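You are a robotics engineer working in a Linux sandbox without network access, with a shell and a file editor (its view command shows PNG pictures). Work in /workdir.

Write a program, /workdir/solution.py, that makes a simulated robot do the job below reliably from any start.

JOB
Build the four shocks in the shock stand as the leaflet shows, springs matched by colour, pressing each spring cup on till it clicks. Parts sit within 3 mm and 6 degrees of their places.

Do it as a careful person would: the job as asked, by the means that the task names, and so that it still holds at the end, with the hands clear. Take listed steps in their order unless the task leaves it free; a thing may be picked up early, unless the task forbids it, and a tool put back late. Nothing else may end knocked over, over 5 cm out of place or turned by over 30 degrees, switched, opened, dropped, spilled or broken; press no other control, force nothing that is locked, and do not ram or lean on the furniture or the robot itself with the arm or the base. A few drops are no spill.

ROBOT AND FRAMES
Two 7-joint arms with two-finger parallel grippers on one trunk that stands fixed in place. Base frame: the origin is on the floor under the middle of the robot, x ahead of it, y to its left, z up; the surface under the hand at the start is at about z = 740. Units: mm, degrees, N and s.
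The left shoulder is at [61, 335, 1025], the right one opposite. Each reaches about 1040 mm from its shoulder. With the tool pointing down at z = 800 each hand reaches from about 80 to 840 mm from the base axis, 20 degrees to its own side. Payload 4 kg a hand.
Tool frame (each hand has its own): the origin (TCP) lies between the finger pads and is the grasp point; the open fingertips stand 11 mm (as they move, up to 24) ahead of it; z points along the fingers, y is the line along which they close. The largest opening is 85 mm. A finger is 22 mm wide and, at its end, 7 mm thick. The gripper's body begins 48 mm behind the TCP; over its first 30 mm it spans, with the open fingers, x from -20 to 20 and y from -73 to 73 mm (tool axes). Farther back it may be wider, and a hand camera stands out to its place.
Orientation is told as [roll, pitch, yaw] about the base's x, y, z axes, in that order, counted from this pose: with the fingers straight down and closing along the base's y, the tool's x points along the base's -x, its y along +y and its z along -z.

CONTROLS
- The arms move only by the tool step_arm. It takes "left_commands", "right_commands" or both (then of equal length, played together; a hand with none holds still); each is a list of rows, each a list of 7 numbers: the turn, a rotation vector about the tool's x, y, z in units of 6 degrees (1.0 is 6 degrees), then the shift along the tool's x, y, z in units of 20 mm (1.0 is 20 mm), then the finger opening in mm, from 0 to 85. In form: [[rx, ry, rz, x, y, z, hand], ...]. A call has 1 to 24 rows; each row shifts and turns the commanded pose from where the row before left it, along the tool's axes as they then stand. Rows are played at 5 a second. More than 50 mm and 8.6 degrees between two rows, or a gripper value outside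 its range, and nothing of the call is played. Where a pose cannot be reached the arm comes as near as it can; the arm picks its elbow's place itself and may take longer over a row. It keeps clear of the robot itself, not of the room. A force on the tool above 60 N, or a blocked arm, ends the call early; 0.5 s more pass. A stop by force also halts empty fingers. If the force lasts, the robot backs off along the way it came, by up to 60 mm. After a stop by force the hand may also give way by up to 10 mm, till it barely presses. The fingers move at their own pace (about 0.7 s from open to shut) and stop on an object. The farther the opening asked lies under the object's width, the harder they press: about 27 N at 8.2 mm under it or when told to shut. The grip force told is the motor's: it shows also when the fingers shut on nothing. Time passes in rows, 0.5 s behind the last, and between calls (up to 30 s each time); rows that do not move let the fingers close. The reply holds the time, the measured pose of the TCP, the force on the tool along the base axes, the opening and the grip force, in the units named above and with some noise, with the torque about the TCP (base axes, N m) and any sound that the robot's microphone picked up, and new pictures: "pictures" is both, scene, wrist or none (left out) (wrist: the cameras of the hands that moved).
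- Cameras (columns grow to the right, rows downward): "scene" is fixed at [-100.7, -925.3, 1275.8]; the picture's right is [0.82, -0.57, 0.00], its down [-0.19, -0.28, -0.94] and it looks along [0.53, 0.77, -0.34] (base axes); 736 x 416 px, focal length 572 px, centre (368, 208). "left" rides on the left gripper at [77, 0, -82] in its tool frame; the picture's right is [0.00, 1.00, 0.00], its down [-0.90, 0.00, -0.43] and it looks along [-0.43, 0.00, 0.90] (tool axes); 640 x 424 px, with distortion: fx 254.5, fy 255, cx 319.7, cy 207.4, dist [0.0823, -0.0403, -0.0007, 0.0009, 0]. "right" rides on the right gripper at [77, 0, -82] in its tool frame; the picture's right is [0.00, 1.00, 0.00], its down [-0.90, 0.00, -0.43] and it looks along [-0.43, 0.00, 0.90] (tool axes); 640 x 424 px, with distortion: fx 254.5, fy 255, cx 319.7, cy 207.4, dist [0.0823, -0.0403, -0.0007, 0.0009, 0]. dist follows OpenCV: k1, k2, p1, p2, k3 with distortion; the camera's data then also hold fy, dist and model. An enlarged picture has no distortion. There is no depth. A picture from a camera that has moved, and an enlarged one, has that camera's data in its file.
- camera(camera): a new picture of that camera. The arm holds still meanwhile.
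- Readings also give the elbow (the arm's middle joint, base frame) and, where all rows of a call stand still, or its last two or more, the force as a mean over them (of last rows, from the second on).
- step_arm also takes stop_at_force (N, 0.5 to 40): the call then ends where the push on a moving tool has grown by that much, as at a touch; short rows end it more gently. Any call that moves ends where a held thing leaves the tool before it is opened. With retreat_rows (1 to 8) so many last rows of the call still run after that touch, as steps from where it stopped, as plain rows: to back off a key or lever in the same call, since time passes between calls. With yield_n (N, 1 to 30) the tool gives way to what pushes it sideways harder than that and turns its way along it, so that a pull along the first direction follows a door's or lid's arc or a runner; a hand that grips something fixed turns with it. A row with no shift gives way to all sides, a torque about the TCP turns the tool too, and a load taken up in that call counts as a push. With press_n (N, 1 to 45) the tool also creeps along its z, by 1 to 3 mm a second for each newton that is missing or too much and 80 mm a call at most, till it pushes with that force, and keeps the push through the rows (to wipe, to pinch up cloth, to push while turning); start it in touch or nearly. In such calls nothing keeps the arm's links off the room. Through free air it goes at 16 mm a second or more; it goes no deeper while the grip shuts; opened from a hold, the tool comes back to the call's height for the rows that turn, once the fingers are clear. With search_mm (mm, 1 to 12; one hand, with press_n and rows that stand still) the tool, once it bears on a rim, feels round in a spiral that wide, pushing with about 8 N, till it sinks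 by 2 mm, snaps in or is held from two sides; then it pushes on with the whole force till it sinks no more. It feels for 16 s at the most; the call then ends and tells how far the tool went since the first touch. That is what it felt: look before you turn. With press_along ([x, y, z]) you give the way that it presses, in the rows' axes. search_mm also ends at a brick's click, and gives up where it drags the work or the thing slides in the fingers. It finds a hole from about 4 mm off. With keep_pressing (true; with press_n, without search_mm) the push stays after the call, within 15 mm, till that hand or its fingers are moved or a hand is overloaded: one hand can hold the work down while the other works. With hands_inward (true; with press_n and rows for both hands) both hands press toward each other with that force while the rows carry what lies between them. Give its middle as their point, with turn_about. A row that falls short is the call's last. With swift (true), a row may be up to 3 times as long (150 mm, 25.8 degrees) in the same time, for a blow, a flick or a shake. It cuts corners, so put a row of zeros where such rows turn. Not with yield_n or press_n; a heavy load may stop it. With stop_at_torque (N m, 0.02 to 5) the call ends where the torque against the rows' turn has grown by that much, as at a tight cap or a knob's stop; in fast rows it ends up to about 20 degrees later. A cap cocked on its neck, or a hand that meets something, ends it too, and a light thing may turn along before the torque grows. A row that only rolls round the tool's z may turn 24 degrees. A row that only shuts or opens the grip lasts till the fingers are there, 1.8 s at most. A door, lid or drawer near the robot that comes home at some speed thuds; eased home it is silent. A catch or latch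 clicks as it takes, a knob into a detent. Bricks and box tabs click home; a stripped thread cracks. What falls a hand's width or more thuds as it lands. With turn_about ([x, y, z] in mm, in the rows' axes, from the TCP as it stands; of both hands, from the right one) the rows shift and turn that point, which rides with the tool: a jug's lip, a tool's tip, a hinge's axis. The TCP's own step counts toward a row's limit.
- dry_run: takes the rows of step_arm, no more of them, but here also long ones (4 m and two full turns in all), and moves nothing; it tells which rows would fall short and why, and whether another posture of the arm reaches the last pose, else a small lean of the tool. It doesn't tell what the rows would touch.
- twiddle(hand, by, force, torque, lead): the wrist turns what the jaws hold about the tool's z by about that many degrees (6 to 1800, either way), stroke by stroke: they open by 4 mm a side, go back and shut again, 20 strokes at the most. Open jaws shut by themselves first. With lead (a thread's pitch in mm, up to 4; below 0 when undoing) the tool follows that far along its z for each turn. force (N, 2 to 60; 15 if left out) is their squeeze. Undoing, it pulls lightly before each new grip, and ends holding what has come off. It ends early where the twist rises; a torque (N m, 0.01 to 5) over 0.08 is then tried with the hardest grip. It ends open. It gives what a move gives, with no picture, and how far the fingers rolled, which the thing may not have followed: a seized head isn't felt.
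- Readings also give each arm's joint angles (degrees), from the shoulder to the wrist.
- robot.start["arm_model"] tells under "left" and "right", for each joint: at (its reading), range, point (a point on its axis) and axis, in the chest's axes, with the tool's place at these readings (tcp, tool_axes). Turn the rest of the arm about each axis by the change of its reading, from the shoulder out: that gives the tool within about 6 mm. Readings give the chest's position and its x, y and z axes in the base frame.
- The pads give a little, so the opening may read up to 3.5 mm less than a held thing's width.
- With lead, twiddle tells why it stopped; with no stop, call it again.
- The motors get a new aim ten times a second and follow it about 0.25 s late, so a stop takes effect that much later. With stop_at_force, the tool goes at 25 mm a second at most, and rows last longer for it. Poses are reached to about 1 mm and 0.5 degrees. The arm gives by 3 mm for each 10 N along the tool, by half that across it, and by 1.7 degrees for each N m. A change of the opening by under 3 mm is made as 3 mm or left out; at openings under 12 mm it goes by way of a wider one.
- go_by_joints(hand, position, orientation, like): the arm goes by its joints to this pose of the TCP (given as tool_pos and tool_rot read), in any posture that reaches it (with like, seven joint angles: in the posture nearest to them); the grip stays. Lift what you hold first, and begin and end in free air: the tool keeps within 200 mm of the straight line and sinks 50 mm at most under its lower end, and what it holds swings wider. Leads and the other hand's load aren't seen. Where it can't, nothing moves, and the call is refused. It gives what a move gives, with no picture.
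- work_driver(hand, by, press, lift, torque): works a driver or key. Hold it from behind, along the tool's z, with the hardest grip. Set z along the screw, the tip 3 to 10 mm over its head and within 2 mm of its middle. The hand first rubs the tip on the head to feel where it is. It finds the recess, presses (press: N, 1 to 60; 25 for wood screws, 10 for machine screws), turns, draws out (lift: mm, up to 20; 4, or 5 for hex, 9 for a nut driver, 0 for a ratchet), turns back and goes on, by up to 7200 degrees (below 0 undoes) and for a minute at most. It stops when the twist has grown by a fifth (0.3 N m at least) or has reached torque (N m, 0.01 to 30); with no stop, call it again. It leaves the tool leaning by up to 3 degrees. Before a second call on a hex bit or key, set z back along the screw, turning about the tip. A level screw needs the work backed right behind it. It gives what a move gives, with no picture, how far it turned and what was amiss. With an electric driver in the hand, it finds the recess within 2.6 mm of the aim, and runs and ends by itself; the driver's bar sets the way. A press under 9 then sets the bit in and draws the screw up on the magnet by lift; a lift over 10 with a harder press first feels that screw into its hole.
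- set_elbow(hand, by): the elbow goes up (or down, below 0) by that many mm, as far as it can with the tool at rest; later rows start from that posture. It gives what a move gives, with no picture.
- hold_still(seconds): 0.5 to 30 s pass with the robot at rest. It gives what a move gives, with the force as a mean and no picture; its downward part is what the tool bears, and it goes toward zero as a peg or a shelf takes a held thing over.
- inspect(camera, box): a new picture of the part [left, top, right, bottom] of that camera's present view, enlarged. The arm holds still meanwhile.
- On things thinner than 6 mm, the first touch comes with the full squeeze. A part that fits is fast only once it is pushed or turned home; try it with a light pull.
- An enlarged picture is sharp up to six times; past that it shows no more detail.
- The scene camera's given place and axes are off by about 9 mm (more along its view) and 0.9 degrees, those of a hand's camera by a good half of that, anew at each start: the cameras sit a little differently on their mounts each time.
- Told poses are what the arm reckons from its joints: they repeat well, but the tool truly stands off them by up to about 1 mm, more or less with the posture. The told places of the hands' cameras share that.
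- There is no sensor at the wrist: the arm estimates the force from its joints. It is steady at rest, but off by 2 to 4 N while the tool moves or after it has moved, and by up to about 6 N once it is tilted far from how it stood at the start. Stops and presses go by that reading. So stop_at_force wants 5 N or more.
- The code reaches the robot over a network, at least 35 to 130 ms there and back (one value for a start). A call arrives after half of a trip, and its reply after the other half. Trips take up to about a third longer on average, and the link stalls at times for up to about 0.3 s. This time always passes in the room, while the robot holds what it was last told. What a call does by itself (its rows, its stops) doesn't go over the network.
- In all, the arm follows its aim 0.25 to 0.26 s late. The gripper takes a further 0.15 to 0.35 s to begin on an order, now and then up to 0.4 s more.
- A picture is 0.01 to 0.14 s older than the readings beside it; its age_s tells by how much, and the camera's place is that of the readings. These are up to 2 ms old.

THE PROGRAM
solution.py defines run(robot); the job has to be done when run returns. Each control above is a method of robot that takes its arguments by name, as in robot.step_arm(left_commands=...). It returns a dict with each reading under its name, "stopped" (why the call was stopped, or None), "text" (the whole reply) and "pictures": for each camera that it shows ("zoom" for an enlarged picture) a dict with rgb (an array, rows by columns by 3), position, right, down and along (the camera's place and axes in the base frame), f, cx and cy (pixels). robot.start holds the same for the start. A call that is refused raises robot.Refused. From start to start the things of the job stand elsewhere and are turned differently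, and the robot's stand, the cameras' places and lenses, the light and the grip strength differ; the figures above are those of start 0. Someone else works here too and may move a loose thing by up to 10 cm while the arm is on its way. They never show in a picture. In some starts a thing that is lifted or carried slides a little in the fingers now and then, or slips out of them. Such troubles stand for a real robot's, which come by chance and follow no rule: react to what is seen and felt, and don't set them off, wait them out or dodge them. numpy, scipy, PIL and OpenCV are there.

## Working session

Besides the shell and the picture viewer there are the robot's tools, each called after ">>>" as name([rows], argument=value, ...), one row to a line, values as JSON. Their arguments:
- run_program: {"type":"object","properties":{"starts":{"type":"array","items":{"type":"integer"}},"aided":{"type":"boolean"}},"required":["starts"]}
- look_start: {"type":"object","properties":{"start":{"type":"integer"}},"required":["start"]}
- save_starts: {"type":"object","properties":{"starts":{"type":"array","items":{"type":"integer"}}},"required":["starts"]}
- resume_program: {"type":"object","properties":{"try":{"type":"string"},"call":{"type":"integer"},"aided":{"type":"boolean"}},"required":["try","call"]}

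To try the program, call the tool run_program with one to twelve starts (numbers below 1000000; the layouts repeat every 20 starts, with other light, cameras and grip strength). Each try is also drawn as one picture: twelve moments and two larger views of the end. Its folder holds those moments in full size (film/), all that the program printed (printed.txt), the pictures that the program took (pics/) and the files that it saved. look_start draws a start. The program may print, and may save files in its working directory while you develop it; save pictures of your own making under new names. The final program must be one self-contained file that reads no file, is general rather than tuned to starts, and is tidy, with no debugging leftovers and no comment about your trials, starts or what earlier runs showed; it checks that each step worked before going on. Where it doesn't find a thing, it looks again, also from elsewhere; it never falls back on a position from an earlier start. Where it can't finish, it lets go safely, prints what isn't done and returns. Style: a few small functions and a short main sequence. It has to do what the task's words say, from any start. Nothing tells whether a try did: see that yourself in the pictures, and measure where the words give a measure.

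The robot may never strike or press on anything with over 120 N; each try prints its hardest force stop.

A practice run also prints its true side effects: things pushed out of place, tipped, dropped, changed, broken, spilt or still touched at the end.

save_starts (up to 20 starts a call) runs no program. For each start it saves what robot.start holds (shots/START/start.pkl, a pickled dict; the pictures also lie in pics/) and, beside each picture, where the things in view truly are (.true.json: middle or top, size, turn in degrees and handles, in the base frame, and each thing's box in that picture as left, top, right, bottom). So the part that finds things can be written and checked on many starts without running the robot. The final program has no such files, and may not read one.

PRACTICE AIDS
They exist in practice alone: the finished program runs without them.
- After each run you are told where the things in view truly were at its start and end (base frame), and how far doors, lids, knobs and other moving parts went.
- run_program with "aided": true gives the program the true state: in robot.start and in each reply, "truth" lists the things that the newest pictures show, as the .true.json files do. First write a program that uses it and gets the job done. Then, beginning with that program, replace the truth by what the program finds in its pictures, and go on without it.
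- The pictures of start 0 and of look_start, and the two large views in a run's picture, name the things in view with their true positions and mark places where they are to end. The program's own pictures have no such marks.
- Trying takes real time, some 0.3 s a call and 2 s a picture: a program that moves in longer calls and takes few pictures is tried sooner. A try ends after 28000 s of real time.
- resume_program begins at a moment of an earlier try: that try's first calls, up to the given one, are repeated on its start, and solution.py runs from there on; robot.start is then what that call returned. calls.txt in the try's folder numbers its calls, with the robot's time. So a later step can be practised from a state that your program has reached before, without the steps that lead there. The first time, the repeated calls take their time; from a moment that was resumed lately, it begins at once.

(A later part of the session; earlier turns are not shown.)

```bash
cd /workdir/w; cat p2.py
```

```text
# ---------------------------------------------------------------- the things

@dataclass(eq=False)
class Thing:
    """The stand or a part. Its axis is the z of rot and begins at pos, at the end that is down once built."""
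    kind: str
    colour: str
    pos: np.ndarray
    rot: np.ndarray
    score: float = 0.0

    @property
    def axis(self):
        return self.rot[:, 2]

    @property
    def sort(self):
        return self.kind, self.colour

    @property
    def length(self):
        return LENGTH[self.sort]

    @property
    def middle(self):
        return self.at(self.length / 2)

    def at(self, height):
        return self.pos + height * self.axis

    def placed(self, points):
        return self.pos + points @ self.rot.T

    def carried(self, pos, rot):
        return replace(self, pos=pos + rot @ self.pos, rot=rot @ self.rot)

    def relative(self, pos, rot):
        return replace(self, pos=rot.T @ (self.pos - pos), rot=rot.T @ self.rot)

    def spun(self, by):
        return replace(self, rot=self.rot @ turn(UP * by))

    def nudged(self, move, pivot):
        spin = turn(move[3:])
        return self.carried(pivot - spin @ pivot + move[:3], spin)

    def cloud(self):
        """Points all over its surface."""
        found = []
        for _, profile, x in pieces(*self.sort):
            heights, radii = np.array(profile).T
            levels = np.linspace(heights[0], heights[-1], int(np.ptp(heights) / 9) + 2)
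            found.append(rings(tuple(zip(levels, np.interp(levels, heights, radii))), x, 12))
        return self.placed(np.vstack(found))

    def coincides(self, other):
        return np.linalg.norm(self.middle - other.middle) < 14 and angle(self.axis, other.axis) < 35

    def overlaps(self, other):
        mine, its = (np.linspace(thing.at(6), thing.at(thing.length - 6), 12) for thing in (self, other))
        return np.linalg.norm(mine[:, None] - its, axis=2).min() < 15


def pieces(kind, colour):
    """A thing's shape as convex turned pieces: shade, profile of (height, radius), place along the thing's x."""
    n = LENGTH[kind, colour]
    if kind == "stand":
        return [("blue" if x < 0 else "warm", ((10, 16.1), (33.5, 16.1), (34, 15.6)), x) for _, x in SOCKETS]
    if kind == "spring":
        return [(colour, ((0.7, 12), (n - 0.7, 12)), 0)]
    if kind == "cup":
        return [("dark", ((0, 13), (8, 13), (13, 8)), 0)]
    body = 0.556 * n - 8
    return [(colour, ((8, 9.5), (10, 11.5), (22, 11.5)), 0), (colour, ((25.5, 12.8), (31.5, 12.8)), 0),
            (None, ((31.5, 10), (body, 10), (body + 7, 6.5)), 0),
            ("dark", ((n - 28, 4), (n - 25, 6.5), (n - 22, 6.5), (n - 20, 4.5)), 0),
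            ("dark", ((n - 20, 4.5), (n - 4.5, 4.5), (n - 2, 3.7), (n - 0.7, 2.4), (n, 0.5)), 0)]


@lru_cache(maxsize=None)
def rings(profile, x=0, count=48):
    around = np.arange(count) * 2 * np.pi / count
    return np.array([(x + radius * np.cos(a), radius * np.sin(a), height) for height, radius in profile for a in around])


# ---------------------------------------------------------------- pictures

def camera_axes(picture):
    return Rotation.from_matrix(np.array([picture["right"], picture["down"], picture["along"]]).T).as_matrix()


def white_of(rgb):
    """The colour of grey in this camera."""
    pixels = rgb.reshape(-1, 3).astype(np.float32)
    return np.median(pixels[(pixels.min(1) > 0.7 * pixels.max(1)) & (pixels.max(1) > 70)], axis=0)


class View:
    """An enlarged picture with its camera, as maps of how blue, how orange and how dark each pixel is."""

    def __init__(self, picture, white, mount, fingers):
        self.told = np.array(picture["position"], float), camera_axes(picture)
        self.f, self.centre = picture["f"], np.array([picture["cx"], picture["cy"]]) - 0.5
        self.size, self.fingers = np.array(picture["rgb"].shape[1::-1]), fingers
        self.set_mount(mount)
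        red, green, blue = np.moveaxis(cv2.GaussianBlur(np.minimum(picture["rgb"] / white, 255 / white.max()), (0, 0), 0.6), 2, 0)
        self.maps = {"blue": np.maximum((blue - (red + green) / 2) / (blue + 0.3), -0.1) / 0.45,
                     "orange": np.maximum((red - green) / (red + 0.15), 0.0) / 0.3,
                     "dark": (1 - np.minimum(np.maximum(red, blue), 1.0)) / 0.6,
                     "warm": ((red - blue) / (red + 0.4)).clip(0, 0.5) / 0.4}
        self.busy = cv2.blur(np.hypot(*np.gradient(cv2.GaussianBlur(np.log(green + 0.2), (0, 0), 1))), (5, 5))

    def set_mount(self, mount):
        """Corrects the camera's told place by a shift and a turn in its own axes."""
        pos, axes = self.told
        self.pos, self.axes = pos + axes @ mount[:3], axes @ turn(mount[3:])

    def project(self, points):
        local = (points - self.pos) @ self.axes
        return self.f * local[..., :2] / np.maximum(local[..., 2:], 1.0) + self.centre

    def scale(self, point):
        """Pixels to a millimetre."""
        return self.f / max((point - self.pos) @ self.axes[:, 2], 30.0)

    def hull(self, points):
        """Which of the points make up their outline, in turn."""
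        return cv2.convexHull(self.project(points).astype(np.float32), returnPoints=False)[:, 0]

    def covers(self, points, pixels, margin):
        """Which pixels lie within a margin in mm round a convex body."""
        polygon = self.project(points[self.hull(points)])
        outward = unit(np.roll(polygon, -1, 0) - polygon) @ QUARTER
        return (pixels @ outward.T - (polygon * outward).sum(1) < margin * self.scale(points.mean(0))).all(1)


def sample(image, pixels):
    flat = pixels.reshape(len(pixels), -1, 2).astype(np.float32)
    return cv2.remap(image, flat, None, cv2.INTER_LINEAR, borderMode=cv2.BORDER_REPLICATE).reshape(pixels.shape[:-1])


# ---------------------------------------------------------------- fitting a thing to pictures

def trace(thing, view, loop):
    """Points a millimetre apart on the outline of the thing's own points, with their pixels and outward normals."""
    loop = loop[view.hull(thing.placed(loop))]
    loop = np.vstack([loop, loop[:1]])
    steps = np.diff(view.project(thing.placed(loop)), axis=0)
    run = np.r_[0, np.cumsum(np.linalg.norm(steps, axis=1))] / view.scale(thing.middle)
    marks = np.arange(0, run[-1], 1.0)
    points = np.array([np.interp(marks, run, column) for column in loop.T]).T
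    normals = unit(steps)[np.searchsorted(run, marks, side="right") - 1] @ QUARTER
    return points, view.project(thing.placed(points)), normals


def outlines(thing, view, others):
    """The thing's edges as (shade, sort, points, pixels, normals, which of them can be seen)."""
    own = [(shade, rings(profile, x)) for shade, profile, x in pieces(thing.kind, thing.colour)]
    bodies = [(shade, thing.placed(loop), loop) for shade, loop in own]
    bodies += [(shade, other.placed(rings(profile, x)), None) for other in others
               for shade, profile, x in pieces(other.kind, other.colour)]
    edges = [(shade, "coil" if thing.kind == "spring" else "rim", loop) for shade, loop in own if shade]
    if thing.kind == "cup" and angle(thing.axis, view.pos - thing.pos) < 75:
        edges += [("dark", "crease", rings(((13, radius),))) for radius in (5, 8)]
    for shade, sort, loop in edges:
        points, pixels, normals = trace(thing, view, loop)
        distance = np.linalg.norm(thing.placed(loop.mean(0)) - view.pos)
        seen = ((pixels > 3) & (pixels < view.size - 4)).all(1)
        for finger in view.fingers:
            seen &= ~view.covers(finger, pixels, 1.0)
        for its_shade, body, its_loop in bodies:
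            in_front = np.linalg.norm(body.mean(0) - view.pos) < distance
            alike = sort != "crease" and (its_shade == shade or {its_shade, shade} == {"warm", "orange"})
            if its_loop is not loop and (in_front or alike):
                seen &= ~view.covers(body, pixels, 0.0 if alike and its_loop is not None else 1.0)
        yield shade, sort, points, pixels, normals, seen


def nearest_edges(view, shade, sort, pixels, normals, scale, reach):
    """How many pixels along the normals the picture's edges lie from the given ones, and how strong they are."""
    span = max(scale * (min(reach, 1.5) if sort == "crease" else reach), 2.0)
    across = np.arange(-span - 2, span + 2, 0.5)
    along = scale * (np.linspace(-3.6, 3.6, 13) if sort == "coil" else np.array([-0.4, 0, 0.4]))
    band = sample(view.maps[shade], pixels[:, None, None] + across[:, None, None] * normals[:, None, None]
                  + along[:, None] * (normals @ QUARTER)[:, None, None])
    profile = np.maximum.accumulate(band.max(2)[:, ::-1], 1)[:, ::-1] if sort == "coil" else band.mean(2)
    blur = max(1.5, 0.5 * scale)
    drop = -4 * blur * gaussian_filter1d(profile, blur, axis=1, order=1, mode="nearest")
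    drop = 4 * abs(drop) if sort == "crease" else drop
    best = 1 + np.argmax((drop * np.exp(-0.5 * (across / span) ** 2))[:, 1:-1], axis=1)
    before, peak, after = (drop[np.arange(len(best)), best + k] for k in (-1, 0, 1))
    shift = np.clip((before - after) / np.minimum(2 * (before - 2 * peak + after), -1e-6), -1, 1)
    return across[best] + shift / 2, peak


class Match:
    """A thing's outline paired with the edges that a view shows within reach of it."""

    def __init__(self, thing, view, others, reach):
        self.view, self.scale, self.close, self.seen, pairs = view, view.scale(thing.middle), 0, 0, []
        for shade, sort, points, pixels, normals, seen in outlines(thing, view, others):
            offset, strength = nearest_edges(view, shade, sort, pixels, normals, self.scale, reach)
            found = seen & (strength > 0.25)
            pairs.append((points[found], (pixels + offset[:, None] * normals)[found], normals[found]))
            self.close += (found & (abs(offset) < max(0.7 * self.scale, 1.0))).sum()
            self.seen += seen.sum()
        self.points, self.targets, self.normals = map(np.concatenate, zip(*pairs))

    def misfit(self, thing):
        return ((self.view.project(thing.placed(self.points)) - self.targets) * self.normals).sum(1) / self.scale


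def settle(misfit, x, reach):
    """Robust least squares; x is counted in standard deviations from what was expected."""
    one = np.eye(len(x))
    for _ in range(4):
        errors = misfit(x)
        slopes = np.array([misfit(x + 1e-3 * step) - errors for step in one]) / 1e-3
        weighted = slopes * 2 / (1 + (3 * errors / reach) ** 2)
        x = x - np.linalg.solve(weighted @ slopes.T + one, weighted @ errors + x)
    return x


def fit(thing, views, others=(), slack=LOOSE, pivot=None, reach=4.0):
    """The thing moved to where the views show it; its score is the share of its outline that is found."""
    pivot, x, now = thing.middle if pivot is None else pivot, np.zeros(6), thing
    for limit in [r for r in (8, 6, 4, 3, 2, 1.5, 1, 1) if r <= reach]:
        matches = [Match(now, view, others, limit) for view in views]
        x = settle(lambda x: np.concatenate([m.misfit(thing.nudged(x * slack, pivot)) for m in matches]), x, limit)
        now = thing.nudged(x * slack, pivot)
    matches = [Match(now, view, others, 1.5) for view in views]
    return replace(now, score=sum(m.close for m in matches) / (sum(m.seen for m in matches) + 5))


def fit_cup(guess, views, others):
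    """A cup's outline hardly tells how it lies, so its fit begins from many tilts."""
    middle = fit(guess, views, others).middle
    best = max((fit(replace(guess, pos=middle - guess.length / 2 * rot[:, 2], rot=rot), views, others, reach=1.5)
                for rot in turns(0, 20) + turns(20, 21) + turns(90, 30) + turns(180, 20)), key=lambda cup: cup.score)
    return replace(best, score=best.score * min(1.0, 2 * guess.score))


def fit_mount(stands, views):
    """The camera's mount that makes the stands seen in several views one and the same, and that stand."""
    matches = [Match(stand, view, (), 1.5) for stand, view in zip(stands, views)]
    first = Thing("stand", "both", stands[0].pos * [1, 1, 0] + TABLE * UP, turn(UP * bearing(stands[0].rot[:, 0])))

    def apply(x):
        for view in views:
            view.set_mount(x[:6] * MOUNT)
        return first.nudged(x[6:] * [10, 10, 0, 0.1, 0.1, 6], first.pos)

    x = np.zeros(12)
    for limit in (50, 5, 1, 1):
        x = settle(lambda x: np.concatenate([m.misfit(apply(x)) for m in matches]), x, limit)
    return x[:6] * MOUNT, apply(x)


# ---------------------------------------------------------------- searching pictures for things

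def turns(tilt, step):
    """Turns that tilt an axis this much to all sides, about step degrees apart."""
    count = int(360 / step * np.sin(np.radians(tilt))) + 1
    return [turn(UP * 360 * k / count) @ turn(Y * tilt) for k in range(count)]


def poses(kind, colour, askew):
    """The ways that a thing may stand or lie, or hang askew on the stand."""
    if kind == "stand":
        return [Thing(kind, colour, TABLE * UP, turn(UP * yaw)) for yaw in range(0, 360, 5)]
    step, tilts, heights = {"shock": (6, [90], [0, 12]), "spring": (10, [0, 90], [3]), "cup": (30, [0, 90], [3])}[kind]
    if askew:
        step, tilts, heights = {"shock": (9, range(0, 121, 9), range(0, 37, 12)),
                                "spring": (15, range(0, 91, 15), range(0, 101, 10)),
                                "cup": (30, [0, 90], range(2, 131, 8))}[kind]
    found, half = [], LENGTH[kind, colour] / 2
    for tilt, height in product(tilts, heights):
        middle = TABLE + height + half * abs(np.cos(np.radians(tilt))) + 12 * np.sin(np.radians(tilt))
        found += [Thing(kind, colour, middle * UP - half * rot[:, 2], rot) for rot in turns(tilt, step)]
    return found


def probes(thing):
    """For each shade, points just inside and just outside the thing's flanks."""
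    found = {}
    sideways = rings(((0, 1),), 0, 12)
    sideways = sideways[abs(sideways @ thing.rot[2]) < 0.2]
    for shade, profile, x in pieces(thing.kind, thing.colour):
        heights, radii = np.array(profile).T
        for height in np.linspace(heights[0] + 2, heights[-1] - 2, int(np.ptp(heights) / 14) + 2) if shade else ():
            radius = np.interp(height, heights, radii)
            found.setdefault(shade, []).append([x * X + height * UP + r * sideways for r in (radius - 2, radius + 4)])
    return {shade: thing.placed(np.concatenate(pairs, axis=1)) for shade, pairs in found.items()}


def guesses(kind, colour, views, centre, radius, askew=False):
    """The likeliest places for a thing, from the space that all views show filled with its shades."""
    cells = np.arange(-radius - 70, radius + 70, CELL)
    grid = np.stack(np.meshgrid(centre[0] + cells, centre[1] + cells, [0.0], indexing="ij"), -1)[:, :, 0]

    @lru_cache(maxsize=None)
    def solid(view, shade):
        size = int((7 if kind == "spring" else 2) * view.scale(centre)) | 1
        image = cv2.morphologyEx(view.maps[shade].clip(0, 1.5), cv2.MORPH_CLOSE, np.ones((size, size)))
        for finger in view.fingers:
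            cv2.fillConvexPoly(image, view.project(finger[view.hull(finger)]).astype(np.int32), 0)
        image[[0, -1]] = image[:, [0, -1]] = 0
        return cv2.GaussianBlur(image, (0, 0), view.scale(centre))

    @lru_cache(maxsize=None)
    def filled(shade, level):
        return np.min([sample(solid(view, shade), view.project(grid + level * CELL * UP)) for view in views], axis=0)

    def mean_at(shade, points):
        steps = np.round(points / CELL).astype(int)
        return sum(np.roll(filled(shade, z // 2 * 2), (-x, -y), (0, 1)) for x, y, z in steps) / len(steps)

    found = []
    for model in poses(kind, colour, askew):
        score = np.min([mean_at(shade, inner) - mean_at(shade, outer) for shade, (inner, outer) in probes(model).items()], 0)
        for i, j in np.argwhere((score > 0.15) & (score == cv2.dilate(score, np.ones((9, 9))))):
            found.append(replace(model, pos=model.pos + grid[i, j], score=score[i, j]))
    found = sorted(found, key=lambda guess: -guess.score)[:600]
    return distinct(found, lambda a, b: a.coincides(b) or kind == "cup" and a.overlaps(b))


def distinct(things, same, merit=lambda thing: thing.score):
    kept = []
    for thing in sorted(things, key=merit, reverse=True):
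        if not any(same(thing, other) for other in kept):
            kept.append(thing)
    return kept


def at_rest(part):
    """The part with its y level, and upright or level where it nearly is."""
    tilt = angle(part.axis, UP)
    tilt = 0 if tilt < 6 else 180 if tilt > 174 else 90 if abs(tilt - 90) < 3 else tilt
    rot = turn(UP * bearing(part.axis)) @ turn(Y * tilt)
    return replace(part, pos=part.middle - part.length / 2 * rot[:, 2], rot=rot)


def clutter(views, part, points):
    """How much the views show at these points other than the part and a plain surface."""
    edges = [sample(view.busy, view.project(points)[:, None])[:, 0] * view.scale(part.middle)
             * ~view.covers(part.cloud(), view.project(points), 2.0) for view in views]
    return np.mean(np.clip(np.array(edges) / 0.05 - 0.5, 0, 1))
```

```bash
cd /workdir/w; cat p3.py; cat dev.py; cat drop.py
```

```text
# ---------------------------------------------------------------- arms

class Arm:
    """One arm with its gripper and camera."""

    def __init__(self, robot, side):
        self.robot, self.side, self.sign = robot, side, 1 if side == "left" else -1
        start = robot.start
        self.shoulder = np.add(start["chest position"], start["arm_model"][side]["point"][1])
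        self.clicked = False
        self.read(start)
        self.lens = start["pictures"][side]
        self.eye = self.rot.T @ (self.lens["position"] - self.pos), self.rot.T @ camera_axes(self.lens)
        self.white = white_of(self.lens["rgb"])
        self.mount = np.zeros(6)
        self.opening = 40.0
        self.held = None    # the part in the fingers, in tool axes

    def read(self, reply):
        self.pos = np.array(reply[self.side + "_tool_pos"], float)
        self.rot = Rotation.from_euler("xyz", reply[self.side + "_tool_rot"], degrees=True).as_matrix() @ HAND_DOWN
        self.width = reply[self.side + "_grip_width"]
        self.push = reply[self.side + "_wrist_force"][2]
        self.joints = reply[self.side + "_joint angles"]
        self.clicked |= "snap" in reply["text"]
        return reply

    def boxes(self, opening):
        """The hand as boxes in tool axes: two fingers, two linkages, the body and the camera."""
        tip, half = fingertip(opening), opening / 2
        sides = [[(0, s * (half + 6), tip - 19), (11, 6, 19)] for s in (-1, 1)]
        sides += [[(0, s * (half / 2 + 28), tip - 66), (18, 22, 28)] for s in (-1, 1)]
        camera = self.eye[0] - 12 * self.eye[1][:, 2]
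        return np.array(sides + [[(0, 0, -200), (42, 46, 135)], [camera, (25, 23, 22)]], float)

    def stretch(self, pos, rot):
        return np.linalg.norm(pos - WRIST * rot[:, 2] - self.shoulder)

    def winding(self, pos, rot):
        """The hand's turn from having its camera toward the shoulder; the wrist can't pass 0 or 360."""
        return self.sign * (tilt_and_yaw(rot)[1] - bearing(pos - self.shoulder)) % 360

    def reaches(self, pos, rot):
        return self.stretch(pos, rot) < REACH and 30 < self.winding(pos, rot) < 330

    def yaw_to(self, pos, rot):
        """The turn about the vertical that leads to a pose without winding the wrist past its stop."""
        now = self.winding(self.pos, self.rot)
        now += 360 * round((180 - self.joints[6] - now) / 360)
        around = bearing(pos - self.shoulder) - bearing(self.pos - self.shoulder)
        return self.sign * (self.winding(pos, rot) - now) + around

    def play(self, poses, **stops):
        """Passes through the poses, one to a row, and returns the last reply."""
        rows, last = [], (self.pos, self.rot)
        for pos, rot in poses:
            step = np.r_[turn_of(last[1].T @ rot) / 6, last[1].T @ (pos - last[0]) / 20, self.opening]
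            rows.append(step.tolist())
            last = pos, rot
        for first in range(0, len(rows), 24):
            reply = self.read(self.robot.step_arm(**{self.side + "_commands": rows[first:first + 24]}, **stops))
            if self.held and self.width < 4:
                self.held = None
                raise Trouble("the part left the fingers")
            if reply["stopped"]:
                break
        return reply

    def line(self, pos, rot=None, step=30.0, **stops):
        """A straight move with at most a small turn."""
        twist = np.zeros(3) if rot is None else turn_of(rot @ self.rot.T)
        count = int(max(np.linalg.norm(pos - self.pos) / step, np.linalg.norm(twist) / 6)) + 1
        shares = np.arange(1, count + 1) / count
        return self.play([(self.pos + s * (pos - self.pos), turn(s * twist) @ self.rot) for s in shares], **stops)

    def is_at(self, pos, rot):
        return np.linalg.norm(pos - self.pos) < 5 and np.linalg.norm(turn_of(rot @ self.rot.T)) < 3

    def travel(self, pos, rot):
        """A move through free air with any turn."""
        (tilt, yaw), new_tilt = tilt_and_yaw(self.rot), tilt_and_yaw(rot)[0]
        spin, lean = self.yaw_to(pos, rot), new_tilt - tilt
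        count = int(max(np.linalg.norm(pos - self.pos) / 42, np.linalg.norm([*lean, spin]) / 7.8)) + 1
        self.play([(self.pos + s * (pos - self.pos), turn(tilt + s * lean) @ hand_down(yaw + s * spin))
                   for s in np.arange(1, count + 1) / count])
        if not self.is_at(pos, rot):
            self.change_posture(pos, rot)
        if not self.is_at(pos, rot):
            raise Trouble(f"the {self.side} arm fell short")

    def change_posture(self, pos, rot):
        """Goes to the pose by the joints, with the elbow up and the wrist unwound."""
        posture = [-self.sign * bearing(pos - self.shoulder), 35, 0, 85, 0, 60, 180 - self.winding(pos, rot)]
        angles = Rotation.from_matrix(rot @ HAND_DOWN).as_euler("xyz", degrees=True)
        try:
            self.read(self.robot.go_by_joints(hand=self.side, position=pos.tolist(), orientation=angles.tolist(),
                                              like=[float(q) for q in posture]))
        except self.robot.Refused as refusal:
            print(f"The {self.side} arm keeps its posture: {refusal}")

    def above(self, pos, rot, held=None):
        """The place over a pose at which the hand and what it holds are clear of everything on the table."""
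        points = np.vstack([*corners(self.boxes(20)), *([held.cloud()] if held else [])])
        return self.drawn_in(np.r_[pos[:2], max(pos[2], SAFE - (points @ rot[2]).min())], rot)

    def rise(self):
        top = self.above(self.pos, self.rot, self.held)
        if top[2] > self.pos[2] + 2:
            self.line(self.pos + min(top[2] - self.pos[2], 50) * UP, step=15)
            self.line(top)

    def park(self):
        pos, rot = np.array([400, 420 * self.sign, 1040.0]), hand_down(90 * self.sign)
        if not self.is_at(pos, rot):
            self.rise()
            self.travel(pos, rot)
            if self.joints[1] < 0:
                self.change_posture(pos, rot)

    def feel_to(self, pos, rot=None, force=8.0, step=4.0):
        """A slow move that ends at a touch. Returns how far it stopped short, and the reply."""
        reply = self.line(pos, rot, step, stop_at_force=force)
        return np.linalg.norm(pos - self.pos), reply

    def set_fingers(self, opening):
        self.opening = float(opening)
        self.play([(self.pos, self.rot)] * 2)

    def let_go(self):
        self.held = None
        self.set_fingers(self.width + 14)

    def holding(self):
        """The held part in the base frame."""
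        return self.held.carried(self.pos, self.rot)

    def drawn_in(self, pos, rot):
        """The nearest place at the same height that is in reach."""
        while self.stretch(pos, rot) > REACH:
            pos = pos + 5 * unit((self.shoulder - pos) * [1, 1, 0])
        return pos

    def look(self, points, margin=0.0):
        """An enlarged picture that covers the points, as far as the camera sees them."""
        lens, points = self.lens, np.vstack([points + margin * side for side in (X, -X, Y, -Y, UP, -UP)])
        local = ((points - self.pos) @ self.rot - self.eye[0]) @ self.eye[1]
        pixels = lens["f"] * local[:, :2] / np.maximum(local[:, 2:], 1.0) + [lens["cx"], lens["cy"]]
        size = np.array(lens["rgb"].shape[1::-1])
        low, high = np.clip(pixels.min(0), 0, size), np.clip(pixels.max(0), 0, size)
        half = size * max(((high - low) / size).max(), 1 / 6) / 2
        middle = np.clip((low + high) / 2, half, size - half)
        box = [int(round(v)) for v in (*(middle - half), *(middle + half))]
        picture = self.robot.inspect(camera=self.side, box=box)["pictures"]["zoom"]
        fingers = corners(self.boxes(self.width)[:4]) @ self.rot.T + self.pos
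        return View(picture, self.white, self.mount, fingers)


# ---- development logging
import pickle as _pk, builtins as _b, time as _t, inspect as _ins
_LOG=open('log.txt','w',buffering=1);_N=[0];_TR=[None];_T=[0]
def print(*a):
    s=' '.join(str(x) for x in a);_LOG.write(s+'\n')
    if s.startswith(('Trying','Not done','The ')): _b.print('%.0f'%_T[0],s)
np.set_printoptions(suppress=True,precision=1,linewidth=200)
_NAMES={('shock','blue'):'short shock',('shock','orange'):'long shock',('spring','blue'):'short coil',('spring','orange'):'long coil',('cup','dark'):'cup',('stand','both'):'stand'}
def _err(t):
    T=[x for x in _TR[0] or [] if _NAMES[t.kind,t.colour] in x['name']]
    if not T: return ''
    b=min(T,key=lambda x:np.linalg.norm(t.middle-x['centre']));return 'err %s tilt %.0f/%s'%(t.middle-b['centre'],angle(t.axis,UP),b['tilt'])
def _d(t): return '%s %s %.2f at %s ax %s'%(t.kind,t.colour,t.score,t.middle,np.round(t.axis*100).astype(int))
_read=Arm.read
def _r(s,reply):
    s.reply=reply;_read(s,reply);_T[0]=reply['time_s']
    if reply.get('stopped') or 'heard' in reply['text']: print('     !',reply['time_s'],s.side,s.pos,'F',s.push,'w',s.width,(reply['stopped'] or '')[:150],reply.get('heard',''))
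    return reply
Arm.read=_r
_look=Arm.look
def _l(s,points,margin=0):
    got=[];rb=s.robot
    class _R:
        def inspect(_,**k): got.append(rb.inspect(**k));return got[-1]
    s.robot=_R()
    try: v=_look(s,points,margin)
    finally: s.robot=rb
    pic=dict(got[-1]['pictures']['zoom']);pic['rgb']=cv2.imencode('.png',pic['rgb'])[1]
    v.index=_N[0];_N[0]+=1;_TR[0]=got[-1].get('truth');tag=_ins.stack()[1].function
    rec=dict(tag=tag,side=s.side,pic=pic,pos=s.pos,rot=s.rot,width=s.width,eye=s.eye,white=s.white,mount=s.mount,truth=_TR[0],t=_T[0],points=points,held=None if not s.held else dict(s.held.__dict__),fingers=v.fingers)
    with open('views.pkl','ab') as f:_pk.dump(rec,f)
    return v
Arm.look=_l
_travel=Arm.travel
def _tr(s,pos,rot):
    w=s.winding(pos,rot);_travel(s,pos,rot);print('        travel',_T[0],s.side,pos,'w%d D%d lean%d'%(w,s.stretch(pos,rot),angle(rot[:,2],-UP)),'q',np.round(s.joints).astype(int))
Arm.travel=_tr
_feel=Arm.feel_to
def _fe(s,pos,*a,**k):
    r=_feel(s,pos,*a,**k);print('    feel',_T[0],s.side,'goal',pos,'off',s.pos-pos,'F',s.push);return r
Arm.feel_to=_fe
_fit=fit
def fit(thing,views,others=(),slack=LOOSE,pivot=None,reach=4.0):
    r=_fit(thing,views,others,slack,pivot,reach);who=_ins.currentframe().f_back.f_code.co_name
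    if who in('pick','measure_held','renew_stand','is_seated','line_up','aim_at'):
        print('    fit',who,'v%d'%views[-1].index,_d(r),'moved',r.middle-thing.middle,'%.1f'%angle(r.axis,thing.axis),_err(r))
        with open('fits.pkl','ab') as f:_pk.dump((who,[v.index for v in views],thing.__dict__,[o.__dict__ for o in others],slack,pivot,reach,r.__dict__),f)
    return r
def _wrap(name,after):
    f=globals()[name]
    def g(*a,**k):
        t=_t.process_time();r=f(*a,**k);after(r,_t.process_time()-t,*a);return r
    globals()[name]=g
_wrap('calibrate',lambda r,t,b,a:print('CAL',a.side,a.mount,_err(b.stand),'yaw %.1f'%bearing(b.stand.rot[:,0]),'v%d'%_N[0]))
_wrap('scan',lambda r,t,b,c,rad,w:print('  scan',c,rad,'v%d cpu %.1f'%(r[1][0].index,t),*['\n      '+_d(x)+' '+_err(x) for x in r[0]]))
_wrap('best_pick',lambda r,t,*a:print('  pick',r[0].side,_d(r[1]),'heldax',np.round(r[2].axis*100),'yaw %.0f cpu %.1f'%(tilt_and_yaw(hand_pose(r[1],r[2])[1])[1],t)))
_wrap('best_handover',lambda r,t,*a:print('  handover',_d(r[0]),'heldax',np.round(r[1].axis*100),'cpu %.1f'%t))
_wrap('close_on',lambda r,t,a,*x:print('  closed',_T[0],a.side,a.width,'F',a.push,'grip',a.reply[a.side+'_grasp_force']))
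_wrap('install',lambda r,t,b,s:print('DONE',_T[0],s.kind,s.pos[0]))


# ---- practice only: parts are dropped on purpose
_RNG=[None];_DROPS=[0];_LAST=[None]
_play=Arm.play
def _pl(s,poses,**stops):
    if _RNG[0] is None: _RNG[0]=np.random.default_rng(int(s.pos[0]*1000+s.pos[1]*10))
    poses=list(poses);moving=np.linalg.norm(poses[-1][0]-s.pos)>25
    if not(s.held and moving and s.width>4): return _play(s,poses,**stops)
    if _LAST[0] is None or _LAST[0][0]!=_N2[0]:
        go=_RNG[0].random()<_RATE[s.held.kind] and _DROPS[0]<9
        _LAST[0]=[_N2[0],_RNG[0].uniform(0,14 if s.held.kind!='cup' else 11) if go else 1e9]
    left=_LAST[0][1]
    if left>len(poses)*.2:
        _LAST[0][1]-=len(poses)*.2;return _play(s,poses,**stops)
    k=max(1,int(left/.2));_LAST[0][1]=1e9;_DROPS[0]+=1;_b.print('%.0f'%_T[0],'dropping',s.held.kind);print('DROP',s.held.kind,poses[k-1][0])
    held,s.held=s.held,None
    if k>3: _play(s,poses[:k-3],**stops)
    s.opening=s.width+9;_play(s,poses[max(k-3,0):k]+[poses[k-1]]);s.opening=0.;_play(s,[(s.pos,s.rot)]*2);s.held=held
    return _play(s,[(s.pos,s.rot)])
Arm.play=_pl
_N2=[0];_RATE={'shock':.3,'spring':.45,'cup':.5}
_wrap('close_on',lambda *a:_N2.__setitem__(0,_N2[0]+1))
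_run=run
def run(robot):
    if abs(robot.start['left_tool_pos'][0]-446.9)>.3 or abs(robot.start['left_tool_pos'][1]-107.4)>.3: return _run(robot)
    _DROPS[0]=99;b=Bench(robot);arm=b.right;arm.park();calibrate(b,arm);S=list(seats());b.built=[];scan(b,stations(b.stand.pos[1])[2],160,None)
    cups=[p for p in b.loose if p.kind=='cup'];spots=[]
    for k,(cup,tilt) in enumerate(zip(cups,(66,90,100,108))):
        try:
            found,views=scan(b,np.r_[cup.middle[:2],755],85,('cup','dark'));cup=min(found,key=lambda p:np.linalg.norm(p.middle-cup.middle))
            cup=replace(cup,rot=np.eye(3));held,w=grip(cup,turn(UP*-90)@HAND_DOWN,24,*TOP_GRIP['cup']);pick(b,arm,cup,held,w)
            rot=turn(X*tilt)@hand_down(-90);spot=np.array([350+45*(k%2),40-70.*k,1000]);arm.travel(spot,rot);print('cup tilt',angle(arm.holding().axis,UP))
            low=(np.vstack(corners(arm.boxes(30)))@rot[2]).min();arm.feel_to(np.r_[spot[:2],TABLE+max(45-low if tilt>70 else 12-low,30)+(60 if k>1 else 0)]);arm.let_go();arm.rise();arm.park();spots.append(spot)
        except Trouble as t: print('Trying',t)
    for c in [np.array([380,y,755.]) for y in (60,-60,-180)]:
        found,views=scan(b,c,85,('cup','dark'))
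    for t in [t for t in _TR[0] if 'cup' in t['name']]: print(t)
    for c in [np.array([400,y,755.]) for y in (60,-180)]:
        survey(arm,c,160)
        for t in [t for t in _TR[0] if 'cup' in t['name'] and t['tilt']>40]:
            p=np.array(t['centre'],float);print(t['centre'],t['tilt']);survey(arm,np.r_[p[:2],755],85);rot=hand_down(-120);arm.opening=40.;arm.travel(arm.above(p,rot),rot);arm.line(p+68*UP);arm.look(p[None],23);arm.rise()
    arm.park()
```

```bash
cd /workdir/w; cat p4.py
```

```text
# ---------------------------------------------------------------- finding things

class Bench:
    """The arms, and what is known of the things on the table."""

    def __init__(self, robot):
        self.left, self.right = Arm(robot, "left"), Arm(robot, "right")
        self.busy = self.left
        self.stand = None
        self.built = []     # the parts in the stand, in its axes
        self.loose = []     # the parts seen lying about
        self.blocked = []   # place and closing line of grips that failed

    def other(self, arm):
        return self.right if arm is self.left else self.left

    def use(self, arm):
        self.other(arm).park()
        arm.rise()
        self.busy = arm
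        return arm

    def in_base(self, part):
        return part.carried(self.stand.pos, self.stand.rot)

    def fixtures(self):
        """The stand and what is built in it."""
        return [self.stand] + [self.in_base(part) for part in self.built]


def survey(arm, centre, radius):
    """Two views from side by side of a patch of the table."""
    rot, height = hand_down(90 * arm.sign), max(250, 2.3 * radius)
    patch = corners(np.array([[centre, (1.4 * radius, radius, 0)]]))[0]
    views = []
    for ahead in (40, -70) if arm.pos[0] > centre[0] else (-70, 40):
        pos = centre + ahead * X + (height - 91) * UP - (77 - 0.14 * height) * rot[:, 0]
        arm.travel(arm.above(pos, rot, arm.held), rot)
        views.append(arm.look(patch))
    return views


def stations(around):
    """Places from which to search the table, the nearest first."""
    offsets = (0, 0), (0, 1), (0, -1), (-0.6, 0.5), (-0.6, -0.5), (0, 1.8), (0, -1.8), (0.5, 0.5), (0.5, -0.5)
    return [np.array([480 + 260 * x, around + 260 * y, TABLE + 15]) for x, y in offsets]


def stand_in(view, centre, others=()):
    found = [fit(guess, [view], others, UNCALIBRATED, reach=6) for guess in guesses("stand", "both", [view], centre, 160)[:2]]
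    return max((stand for stand in found if stand.score > FOUND + 0.1), key=lambda stand: stand.score, default=None)


def search_stand(bench, arm):
    """Surveys the table till two views show the stand."""
    for centre in stations(bench.stand.pos[1] if bench.stand else 20):
        views = survey(arm, centre, 160)
        stands = [stand_in(view, centre, [arm.holding()] if arm.held else []) for view in views]
        if all(stands):
            bench.stand = fit_mount(stands, views)[1]
            return stands, views
    raise Trouble("the stand was not found")


def calibrate(bench, arm):
    """Finds how the camera sits on the hand, from far and near views of the stand with the hand turned."""
    for _ in range(3):
        stands, views = search_stand(bench, bench.use(arm))
        centre = bench.stand.middle
        for winding, height in ((60, 110), (130, 190), (200, 110), (270, 140)):
            rot = hand_down(bearing(centre - arm.shoulder) + arm.sign * winding)
            arm.travel(arm.drawn_in(centre + height * UP - 25 * rot[:, 0], rot), rot)
            view = arm.look(bench.stand.cloud(), 20)
            if stand := stand_in(view, centre):
                stands, views = stands + [stand], views + [view]
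        arm.mount, bench.stand = fit_mount(stands, views)
        if len(views) > 4 and all(fit(bench.stand, [view], (), FLAT, reach=2).score > FOUND for view in views):
            return
    raise Trouble(f"the {arm.side} camera could not be calibrated")


def scan(bench, centre, radius, wanted):
    """Surveys a patch and renews what is known of the loose parts there. At the stand, the wanted one may hang askew."""
    at_stand = np.linalg.norm((centre - bench.stand.pos)[:2]) < 130
    radius = max(radius, 130 * at_stand)
    views = survey(bench.use(bench.left if centre[1] > bench.stand.pos[1] else bench.right), centre, radius)
    fixtures, found = bench.fixtures(), []
    if at_stand and fit(bench.stand, views, fixtures[1:], FLAT, reach=2).score < 0.3:
        search_stand(bench, bench.busy)
        raise Trouble("the stand has moved")
    for sort in {seat.sort for seat in list(seats())[len(bench.built):]}:
        askew = at_stand and sort == wanted
        likely = [guess for guess in guesses(*sort, views, centre, 1.2 * radius, askew)
                  if (abs(guess.middle - centre)[:2] < [1.4 * radius, radius + 30]).all()]
        for guess in likely[:16 if askew else 8]:
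            part = at_rest((fit_cup if guess.kind == "cup" else fit)(guess, views, fixtures))
            on_stand = min(np.linalg.norm((bench.in_base(seat).pos - part.middle)[:2]) for seat in seats()) < 22
            lies = not on_stand and -5 < part.cloud()[:, 2].min() - TABLE < 18
            is_built = any(part.sort == thing.sort and part.coincides(thing) for thing in fixtures)
            if part.score > 0.35 and (lies or askew and not is_built):
                found.append(part)
    found = distinct(found, Thing.overlaps, lambda part: part.score + 0.25 * (part.sort == wanted))
    bench.loose = found + [part for part in bench.loose
                           if np.linalg.norm((part.middle - centre)[:2]) > 0.8 * radius and not any(map(part.overlaps, found))]
    return found, views


def find(bench, sort):
    """A loose part of this sort, with two near views of it."""
    def of_sort(parts):
        return sorted((part for part in parts if part.sort == sort), key=lambda part: -part.score)

    unsearched = stations(bench.stand.pos[1]) + stations(bench.stand.pos[1] - 60)
    for _ in range(40):
        if hints := of_sort(bench.loose):
            centre = np.r_[hints[0].middle[:2], TABLE + 15]
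            found, views = scan(bench, centre, 85, sort)
            for part in of_sort(found):
                if np.linalg.norm((part.middle - centre)[:2]) < 50:
                    if part.score > FOUND:
                        return part, views
                    bench.loose.remove(part)
        elif unsearched:
            scan(bench, unsearched.pop(0), 160, sort)
    raise Failure(f"no {sort[1]} {sort[0]} was found")


# ---------------------------------------------------------------- choosing grips

def grip(part, frame, lean, width, tips):
    """The part in tool axes when held by a hand with these axes in the part's, leaned about its closing line."""
    corner = 11 * abs(np.sin(np.radians(lean))) if lean in LEANS else 0
    tips = np.r_[tips[:2], tips[2] % part.length] - corner * frame[:, 2]
    rot = frame @ turn(Y * lean)
    return replace(part, pos=fingertip(width) * UP - tips @ rot, rot=rot.T), width


def hand_pose(part, held):
    """Where the hand is when the part, held in this way, is at its place."""
    rot = part.rot @ held.rot.T
    return part.pos - rot @ held.pos, rot


def awkwardness(arm, pos, rot, opening, obstacles):
    """Grows with a hand's lean, the wrist's winding and the nearness of obstacles; endless where out of reach."""
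    if not arm.reaches(pos, rot):
        return np.inf
    boxes = arm.boxes(opening)
    outside = abs(((obstacles - pos) @ rot)[:, None] - boxes[:, 0]) - boxes[:, 1]
    room = (np.linalg.norm(outside.clip(0), axis=2) + outside.max(2).clip(None, 0)).min()
    return (max(0, 12 - room) ** 2 / 8 + ((arm.winding(pos, rot) - 150) / 100) ** 2 + (angle(rot[:, 2], -UP) / 20) ** 2
            + max(0, 330 - arm.stretch(pos, rot)) / 10)


def overhang(arm, pos, rot, opening, back):
    """Grows as the hand nears the table, or a leaflet that might stand, leaning away, right behind x = back."""
    x, _, z = (np.vstack(corners(arm.boxes(opening))) @ rot.T + pos).T
    return max(0, (x - back - (z - TABLE) / 2).max() + 5) / 2 + 5 * max(0, TABLE - z.min())


def best_placing(bench, arm, held, seat):
    """The seat turned to suit the hand best, with its cost. A shock's eye faces across the row, as in the leaflet."""
    beside = [part for part in bench.built if part.pos[0] != seat.pos[0]]
    obstacles = np.vstack([thing.cloud() for thing in [bench.stand, *map(bench.in_base, beside)]])
    options = []
    for spin in range(0, 360, 10):
        pos, rot = hand_pose(bench.in_base(seat.spun(spin)), held)
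        cost = awkwardness(arm, pos, rot, TOP_GRIP[seat.kind][0] + 14, obstacles)
        cost += overhang(arm, pos, rot, 40, obstacles[:, 0].max() + 25)
        cost += 10 * abs(seat.spun(spin).rot[0, 0]) * (seat.kind == "shock")
        if arm.reaches(pos + (HOVER - bench.in_base(seat).pos[2]) * UP, rot):
            options.append((cost, seat.spun(spin)))
    return min(options, key=lambda option: option[0], default=(np.inf, None))


def top_grips(bench, arm, part, seat, spins):
    """Grips from the part's top with which the arm can put it in its seat, as (cost, held, width)."""
    for lean in LEANS + (-45, 45) * (part.kind == "cup" and 60 < angle(part.axis, UP) < 120):
        grips = [grip(part, turn(UP * spin) @ HAND_DOWN, lean, *TOP_GRIP[part.kind]) for spin in spins]
        cost = abs(lean) / 3 + best_placing(bench, arm, grips[0][0], seat)[0]
        if cost < np.inf:
            yield from ((cost, held, width) for held, width in grips)


def passing_grips(part):
    """Grips that leave a part's top free: on a cup from below, else from the side, at best with the camera to the top."""
    frames = [(0, FROM_SIDE), (15, FROM_SIDE @ turn(UP * 180))]
    if part.kind == "cup":
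        frames = [(0, turn(UP * spin)) for spin in range(0, 360, 10)]
    for (rank, hold), (cost, frame), lean in product(enumerate(PASSING_GRIPS[part.kind]), frames, LEANS):
        yield cost + 4 * rank + abs(lean) / 6, *grip(part, frame, lean, *hold)


def best_pick(bench, part, views, seat):
    """The arm, the part (a spring may count from either end), the grip and its width."""
    near = [thing for thing in bench.loose + bench.fixtures()[1:] if np.linalg.norm(thing.middle - part.middle) < 200]
    obstacles = np.vstack([thing.cloud() for thing in near + [bench.stand] if thing is not part])
    on_board = part.cloud()[:, 2].min() > TABLE + 3
    back = max(bench.stand.pos[0], *(thing.cloud()[:, 0].max() + 60 * on_board for thing in near + [part]))
    ends = [part] + [at_rest(part.nudged(np.r_[0, 0, 0, 180 * part.rot[:, 1]], part.middle))] * (part.kind == "spring")
    options = []
    for arm, end in product((bench.left, bench.right), ends):
        top_is_up = angle(end.axis, UP) < (120 if end.kind == "cup" else 50)
        for cost, held, width in top_grips(bench, arm, end, seat, range(0, 360, 10)) if top_is_up else passing_grips(end):
            pos, rot = hand_pose(end, held)
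            if angle(rot[:, 2], -UP) < 55 and arm.reaches(pos, rot) and arm.reaches(pos + 50 * UP, rot):
                cost += awkwardness(arm, pos, rot, width + 14, obstacles) + overhang(arm, pos, rot, width + 14, back)
                cost += 40 * abs(rot[2, 1]) + arm.stretch(pos, rot) / 100
                cost += 20 * sum(np.linalg.norm(place - pos) < 14 and abs(line @ rot[:, 1]) > 0.8 for place, line in bench.blocked)
                options.append((cost, arm, end, held, width))
    if not options:
        raise Trouble(f"a {part.kind} is out of reach")

    def with_clutter(option):
        cost, _, end, held, width = option
        pos, rot = hand_pose(end, held)
        prints = np.array(list(product(range(-12, 13, 3), np.outer((-1, 1), width / 2 + np.arange(4, 19, 3)).flat, (12, 19))))
        return cost + 15 * clutter(views, end, prints @ rot.T + pos) * (end.kind == "cup")

    return min(sorted(options, key=lambda option: option[0])[:40], key=with_clutter)[1:]


def best_handover(bench, giver, seat):
    """Where the part is held out, and the other arm's grip on its top with the grip's width."""
    taker, options = bench.other(giver), []
    grips = list(top_grips(bench, taker, giver.held, seat, range(0, 360, 180 if seat.kind == "shock" else 30)))
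    lattice = np.array(list(product(np.linspace(-1, 1, 5), repeat=3)))
    hand = np.vstack([middle + half * lattice for middle, half in giver.boxes(giver.width + 14)])
    for tilt, spin in product([90], range(0, 360, 30)) if seat.kind == "cup" else product((35, 45, 55, 65), [0]):
        rot = turn(UP * 90 * taker.sign) @ turn(Y * tilt) @ turn(UP * spin)
        part = replace(giver.held, pos=MEETING - giver.held.length / 2 * rot[:, 2], rot=rot)
        pos, rot = hand_pose(part, giver.held)
        own = awkwardness(giver, pos, rot, giver.width, bench.stand.cloud())
        options += [(own + cost + awkwardness(taker, *hand_pose(part, held), width + 24, hand @ rot.T + pos), part, held, width)
                    for cost, held, width in grips]
    cost, *choice = min(options, key=lambda option: option[0], default=(np.inf,))
    if cost == np.inf:
        raise Trouble("the part cannot be handed over")
    return choice


# ---------------------------------------------------------------- handling parts

def close_on(arm, part, width):
    """Shuts the fingers on the part, which they centre between them."""
    arm.set_fingers(0)
    if abs(arm.width - width) > 2.5:
        arm.set_fingers(width + 14)
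        raise Trouble(f"the fingers did not close on the {part.kind}")
    held = part.relative(arm.pos, arm.rot)
    held = held.nudged(np.r_[0, 0, 0, swing(held.axis, held.axis * [1, 0, 1])], 15 * UP)
    arm.held, arm.clicked = replace(held, pos=held.pos * [1, 0, 1]), False


def pick(bench, arm, part, held, width):
    """Takes a part from above, after a last look at it from close by."""
    pos, rot = hand_pose(part, held)
    bench.use(arm).opening = width + 14
    arm.travel(arm.above(pos, rot), rot)
    bench.loose = [thing for thing in bench.loose if not thing.overlaps(part)]
    bench.blocked.append((pos, rot[:, 1]))
    if arm.feel_to(pos + 50 * UP, step=5)[0] > 6:
        raise Trouble(f"the hand met something over the {part.kind}")
    seen = fit(part, [arm.look(part.cloud(), 10)], bench.loose + bench.fixtures(), RESTING)
    if seen.score < FOUND:
        raise Trouble(f"the {part.kind} is no longer where it was")
    pos, rot = hand_pose(seen.nudged(np.r_[0, 0, 0, swing(seen.axis, at_rest(seen).axis)], seen.middle), held)
    arm.feel_to(pos + 35 * UP, rot)
    short, reply = arm.feel_to(pos)
    if short > 4:
        raise Trouble(f"the fingers met something beside the {part.kind}")
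    arm.line(pos + (short + 2) * UP if reply["stopped"] else pos, rot)
    close_on(arm, seen, width)
    bench.blocked.pop()
    arm.rise()


def measure_held(bench, arm):
    """Looks how the part sits in the fingers, where it may have slid or turned."""
    part, pads = arm.holding(), arm.pos + 15 * arm.rot[:, 2]
    view = arm.look(part.cloud(), 12)
    best = first = fit(part, [view], bench.fixtures(), HELD, pads)
    for slide, twist in product((0, 5, -5, 10, 15), (0, 8, -8, 16, -16)):
        seen = fit(part.nudged(np.r_[-slide * UP, twist * arm.rot[:, 1]], pads), [view], bench.fixtures(), HELD, pads)
        if seen.score > max(best.score, first.score + 0.08):
            best = seen
    if best.score < 0.4:
        raise Trouble(f"the {part.kind} is not seen in the fingers")
    arm.held = best.relative(arm.pos, arm.rot)


def hand_over(bench, giver, seat):
    """Holds a part that was lying out to the other hand, which takes it by its top."""
    taker = bench.other(giver)
    part, held, width = best_handover(bench, giver, seat)
    giver.travel(*hand_pose(part, giver.held))
    measure_held(bench, giver)
    part = giver.holding()
    pos, rot = hand_pose(part, held)
    taker.opening = width + 24
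    try:
        taker.travel(pos + 70 * part.axis, rot)
        taker.line(pos + 30 * part.axis, rot)
        if taker.feel_to(pos)[0] > 4:
            raise Trouble(f"the second hand did not get to the {part.kind}")
        taker.line(pos, rot)
        close_on(taker, part, width)
    except Trouble:
        taker.line(pos + 70 * part.axis)
        raise
    giver.let_go()
    giver.line(giver.pos - 70 * unit(giver.rot[:, 2] + part.axis), step=15)
    return bench.use(taker)


def renew_stand(bench, arm):
    """Measures the stand from where the hand is, and searches for it if it is not there."""
    others = bench.fixtures()[1:] + ([arm.holding()] if arm.held else [])
    seen = fit(bench.stand, [arm.look(bench.stand.cloud(), 10)], others, FLAT, reach=3)
    if seen.score > FOUND + 0.1:
        bench.stand = seen
    else:
        arm.rise()
        search_stand(bench, arm)


def line_up(bench, arm, seat):
    """Holds the part upright over its seat, measuring both anew. Returns the hand's place for the seat."""
    for again in range(5):
        goal = bench.in_base(seat)
        pos, rot = hand_pose(goal, arm.held)
        hover = pos + (HOVER - goal.pos[2]) * UP
        if again and np.linalg.norm(hover - arm.pos) < 6 and angle(rot[:, 2], arm.rot[:, 2]) < 4:
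            arm.line(hover, rot)
            return pos
        arm.travel(hover, rot)
        renew_stand(bench, arm)
        measure_held(bench, arm)
    raise Trouble(f"the {seat.kind} did not come to rest over its seat")


def put(bench, arm, seat):
    """Lowers the held part into its seat, feeling round where it catches, and lets go."""
    cost, seat = best_placing(bench, arm, arm.held, seat)
    if cost == np.inf:
        raise Trouble("the seat is out of reach")
    pos = line_up(bench, arm, seat)
    if seat.kind == "shock":
        if arm.feel_to(pos + 36 * UP, step=5)[0] > 8:
            raise Trouble("the way to the socket is not free")
        renew_stand(bench, arm)
        pos = hand_pose(bench.in_base(seat), arm.held)[0]
    for aim in [pos] + [pos + 2 * turn(UP * way) @ X for way in (0, 180, 60, 240, 120, 300)]:
        if np.linalg.norm((aim - arm.pos)[:2]) > 10:
            raise Trouble("the stand has moved")
        arm.line(np.r_[aim[:2], arm.pos[2] + 5 * (aim is not pos)])
        if arm.feel_to(aim - 2 * UP * (seat.kind == "shock"), step=3)[0] < 6:
            return arm.let_go()
    raise Trouble(f"the {seat.kind} caught on the way to its seat")


def press_home(bench, arm, seat):
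    """Presses on a cup with the fingertips on both sides of the rod end till it clicks."""
    top, rot = bench.in_base(seat).at(seat.length), hand_down(tilt_and_yaw(arm.rot)[1])
    rot = rot if arm.reaches(top + 80 * UP, rot) else arm.rot
    pos = top - fingertip(12) * rot[:, 2] + 20 * rot[2, 0] * rot[:, 0]
    arm.opening = 36.0
    arm.travel(arm.above(pos, rot), rot)
    if arm.feel_to(pos + 8 * UP, rot)[0] > 5:
        raise Trouble("the way to the cup is not free")
    arm.set_fingers(12)
    for force in 20.0, 32.0:
        if not arm.clicked:
            arm.feel_to(pos - (6 + force / 3) * UP, force=force, step=1.5)
            arm.line(pos + 8 * UP)
    arm.set_fingers(36)
    arm.rise()
    if not arm.clicked:
        raise Trouble("the cup did not click")


def is_seated(bench, arm, seat):
    """Whether the hand's camera shows the part in its seat, from where it is or else from other sides."""
    if np.linalg.norm((bench.in_base(seat).pos - arm.pos)[:2]) > 50:
        return False
    arm.rise()
    for winding in None, 90, 210:
        if winding:
            rot = hand_down(bearing(bench.stand.pos - arm.shoulder) + arm.sign * winding)
            arm.travel(arm.above(bench.in_base(seat).pos, rot), rot)
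            renew_stand(bench, arm)
        goal = bench.in_base(seat)
        seen = fit(goal, [arm.look(goal.cloud(), 12)], bench.fixtures(), SEATED, goal.pos, reach=3)
        if seen.score > FOUND and np.linalg.norm(seen.pos - goal.pos) < 3 and angle(seen.axis, UP) < 6:
            return True
    return False


def lay_down(bench, arm):
    """Sets what the hand holds on a free patch of the table."""
    things = np.vstack([thing.cloud() for thing in bench.loose + bench.fixtures()])[:, :2]
    spots = product((360, 400, 440), range(-100, 301, 40))
    x, y = max(((x, arm.sign * y) for x, y in spots), key=lambda spot: np.linalg.norm(things - spot, axis=1).min())
    rot = hand_down(tilt_and_yaw(arm.rot)[1])
    bench.use(arm).travel(arm.above(np.array([x, y, TABLE]), rot, arm.held), rot)
    arm.feel_to(arm.pos + (TABLE - arm.holding().cloud()[:, 2].min()) * UP)
    bench.loose.append(arm.holding())
    arm.let_go()
    arm.rise()


# ---------------------------------------------------------------- the job

def seats():
    """Every part's place in the stand's axes, in the leaflet's order."""
    for kind, (colour, x) in product(("shock", "spring", "cup"), SOCKETS):
        height = {"shock": 12, "spring": 43.5, "cup": 41.2 + LENGTH["spring", colour]}[kind]
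        yield Thing(kind, "dark" if kind == "cup" else colour, np.array([x, 0, height]), np.eye(3))


def fetch(bench, seat):
    """Returns an arm that holds a part for this seat by its top."""
    arm = next((arm for arm in (bench.left, bench.right) if arm.held), None)
    if not arm:
        arm, *choice = best_pick(bench, *find(bench, seat.sort), seat)
        pick(bench, arm, *choice)
    return bench.use(arm) if arm.held.axis[2] < -0.55 else hand_over(bench, bench.use(arm), seat)


def install(bench, seat):
    """Gets one part into its seat, trying again where a step fails."""
    for attempt in range(13):
        arm = bench.busy
        try:
            if attempt and not arm.held:
                missing = replace(seat, pos=arm.pos, score=attempt % 2)
                if is_seated(bench, arm, seat):
                    if seat.kind == "cup" and not arm.clicked:
                        press_home(bench, arm, seat)
                    return
                bench.loose.append(missing)
            elif arm.held and attempt % 4 == 0:
                lay_down(bench, arm)
            put(bench, fetch(bench, seat), seat)
        except Trouble as trouble:
            print(f"Trying again: {trouble}.")
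    raise Failure(f"a {seat.kind} could not be put in")


def run(robot):
    bench = Bench(robot)
    try:
        for arm, side in (bench.left, 1), (bench.right, 2):
            arm.park()
            calibrate(bench, arm)
            scan(bench, stations(bench.stand.pos[1])[side], 160, None)
        for seat in seats():
            install(bench, seat)
            bench.built.append(seat)
    except Failure as failure:
        print(f"Not done, {len(bench.built)} of 12 parts are in: {failure}.")
    for arm in bench.left, bench.right:
        if arm.held:
            lay_down(bench, arm)
        arm.park()
```

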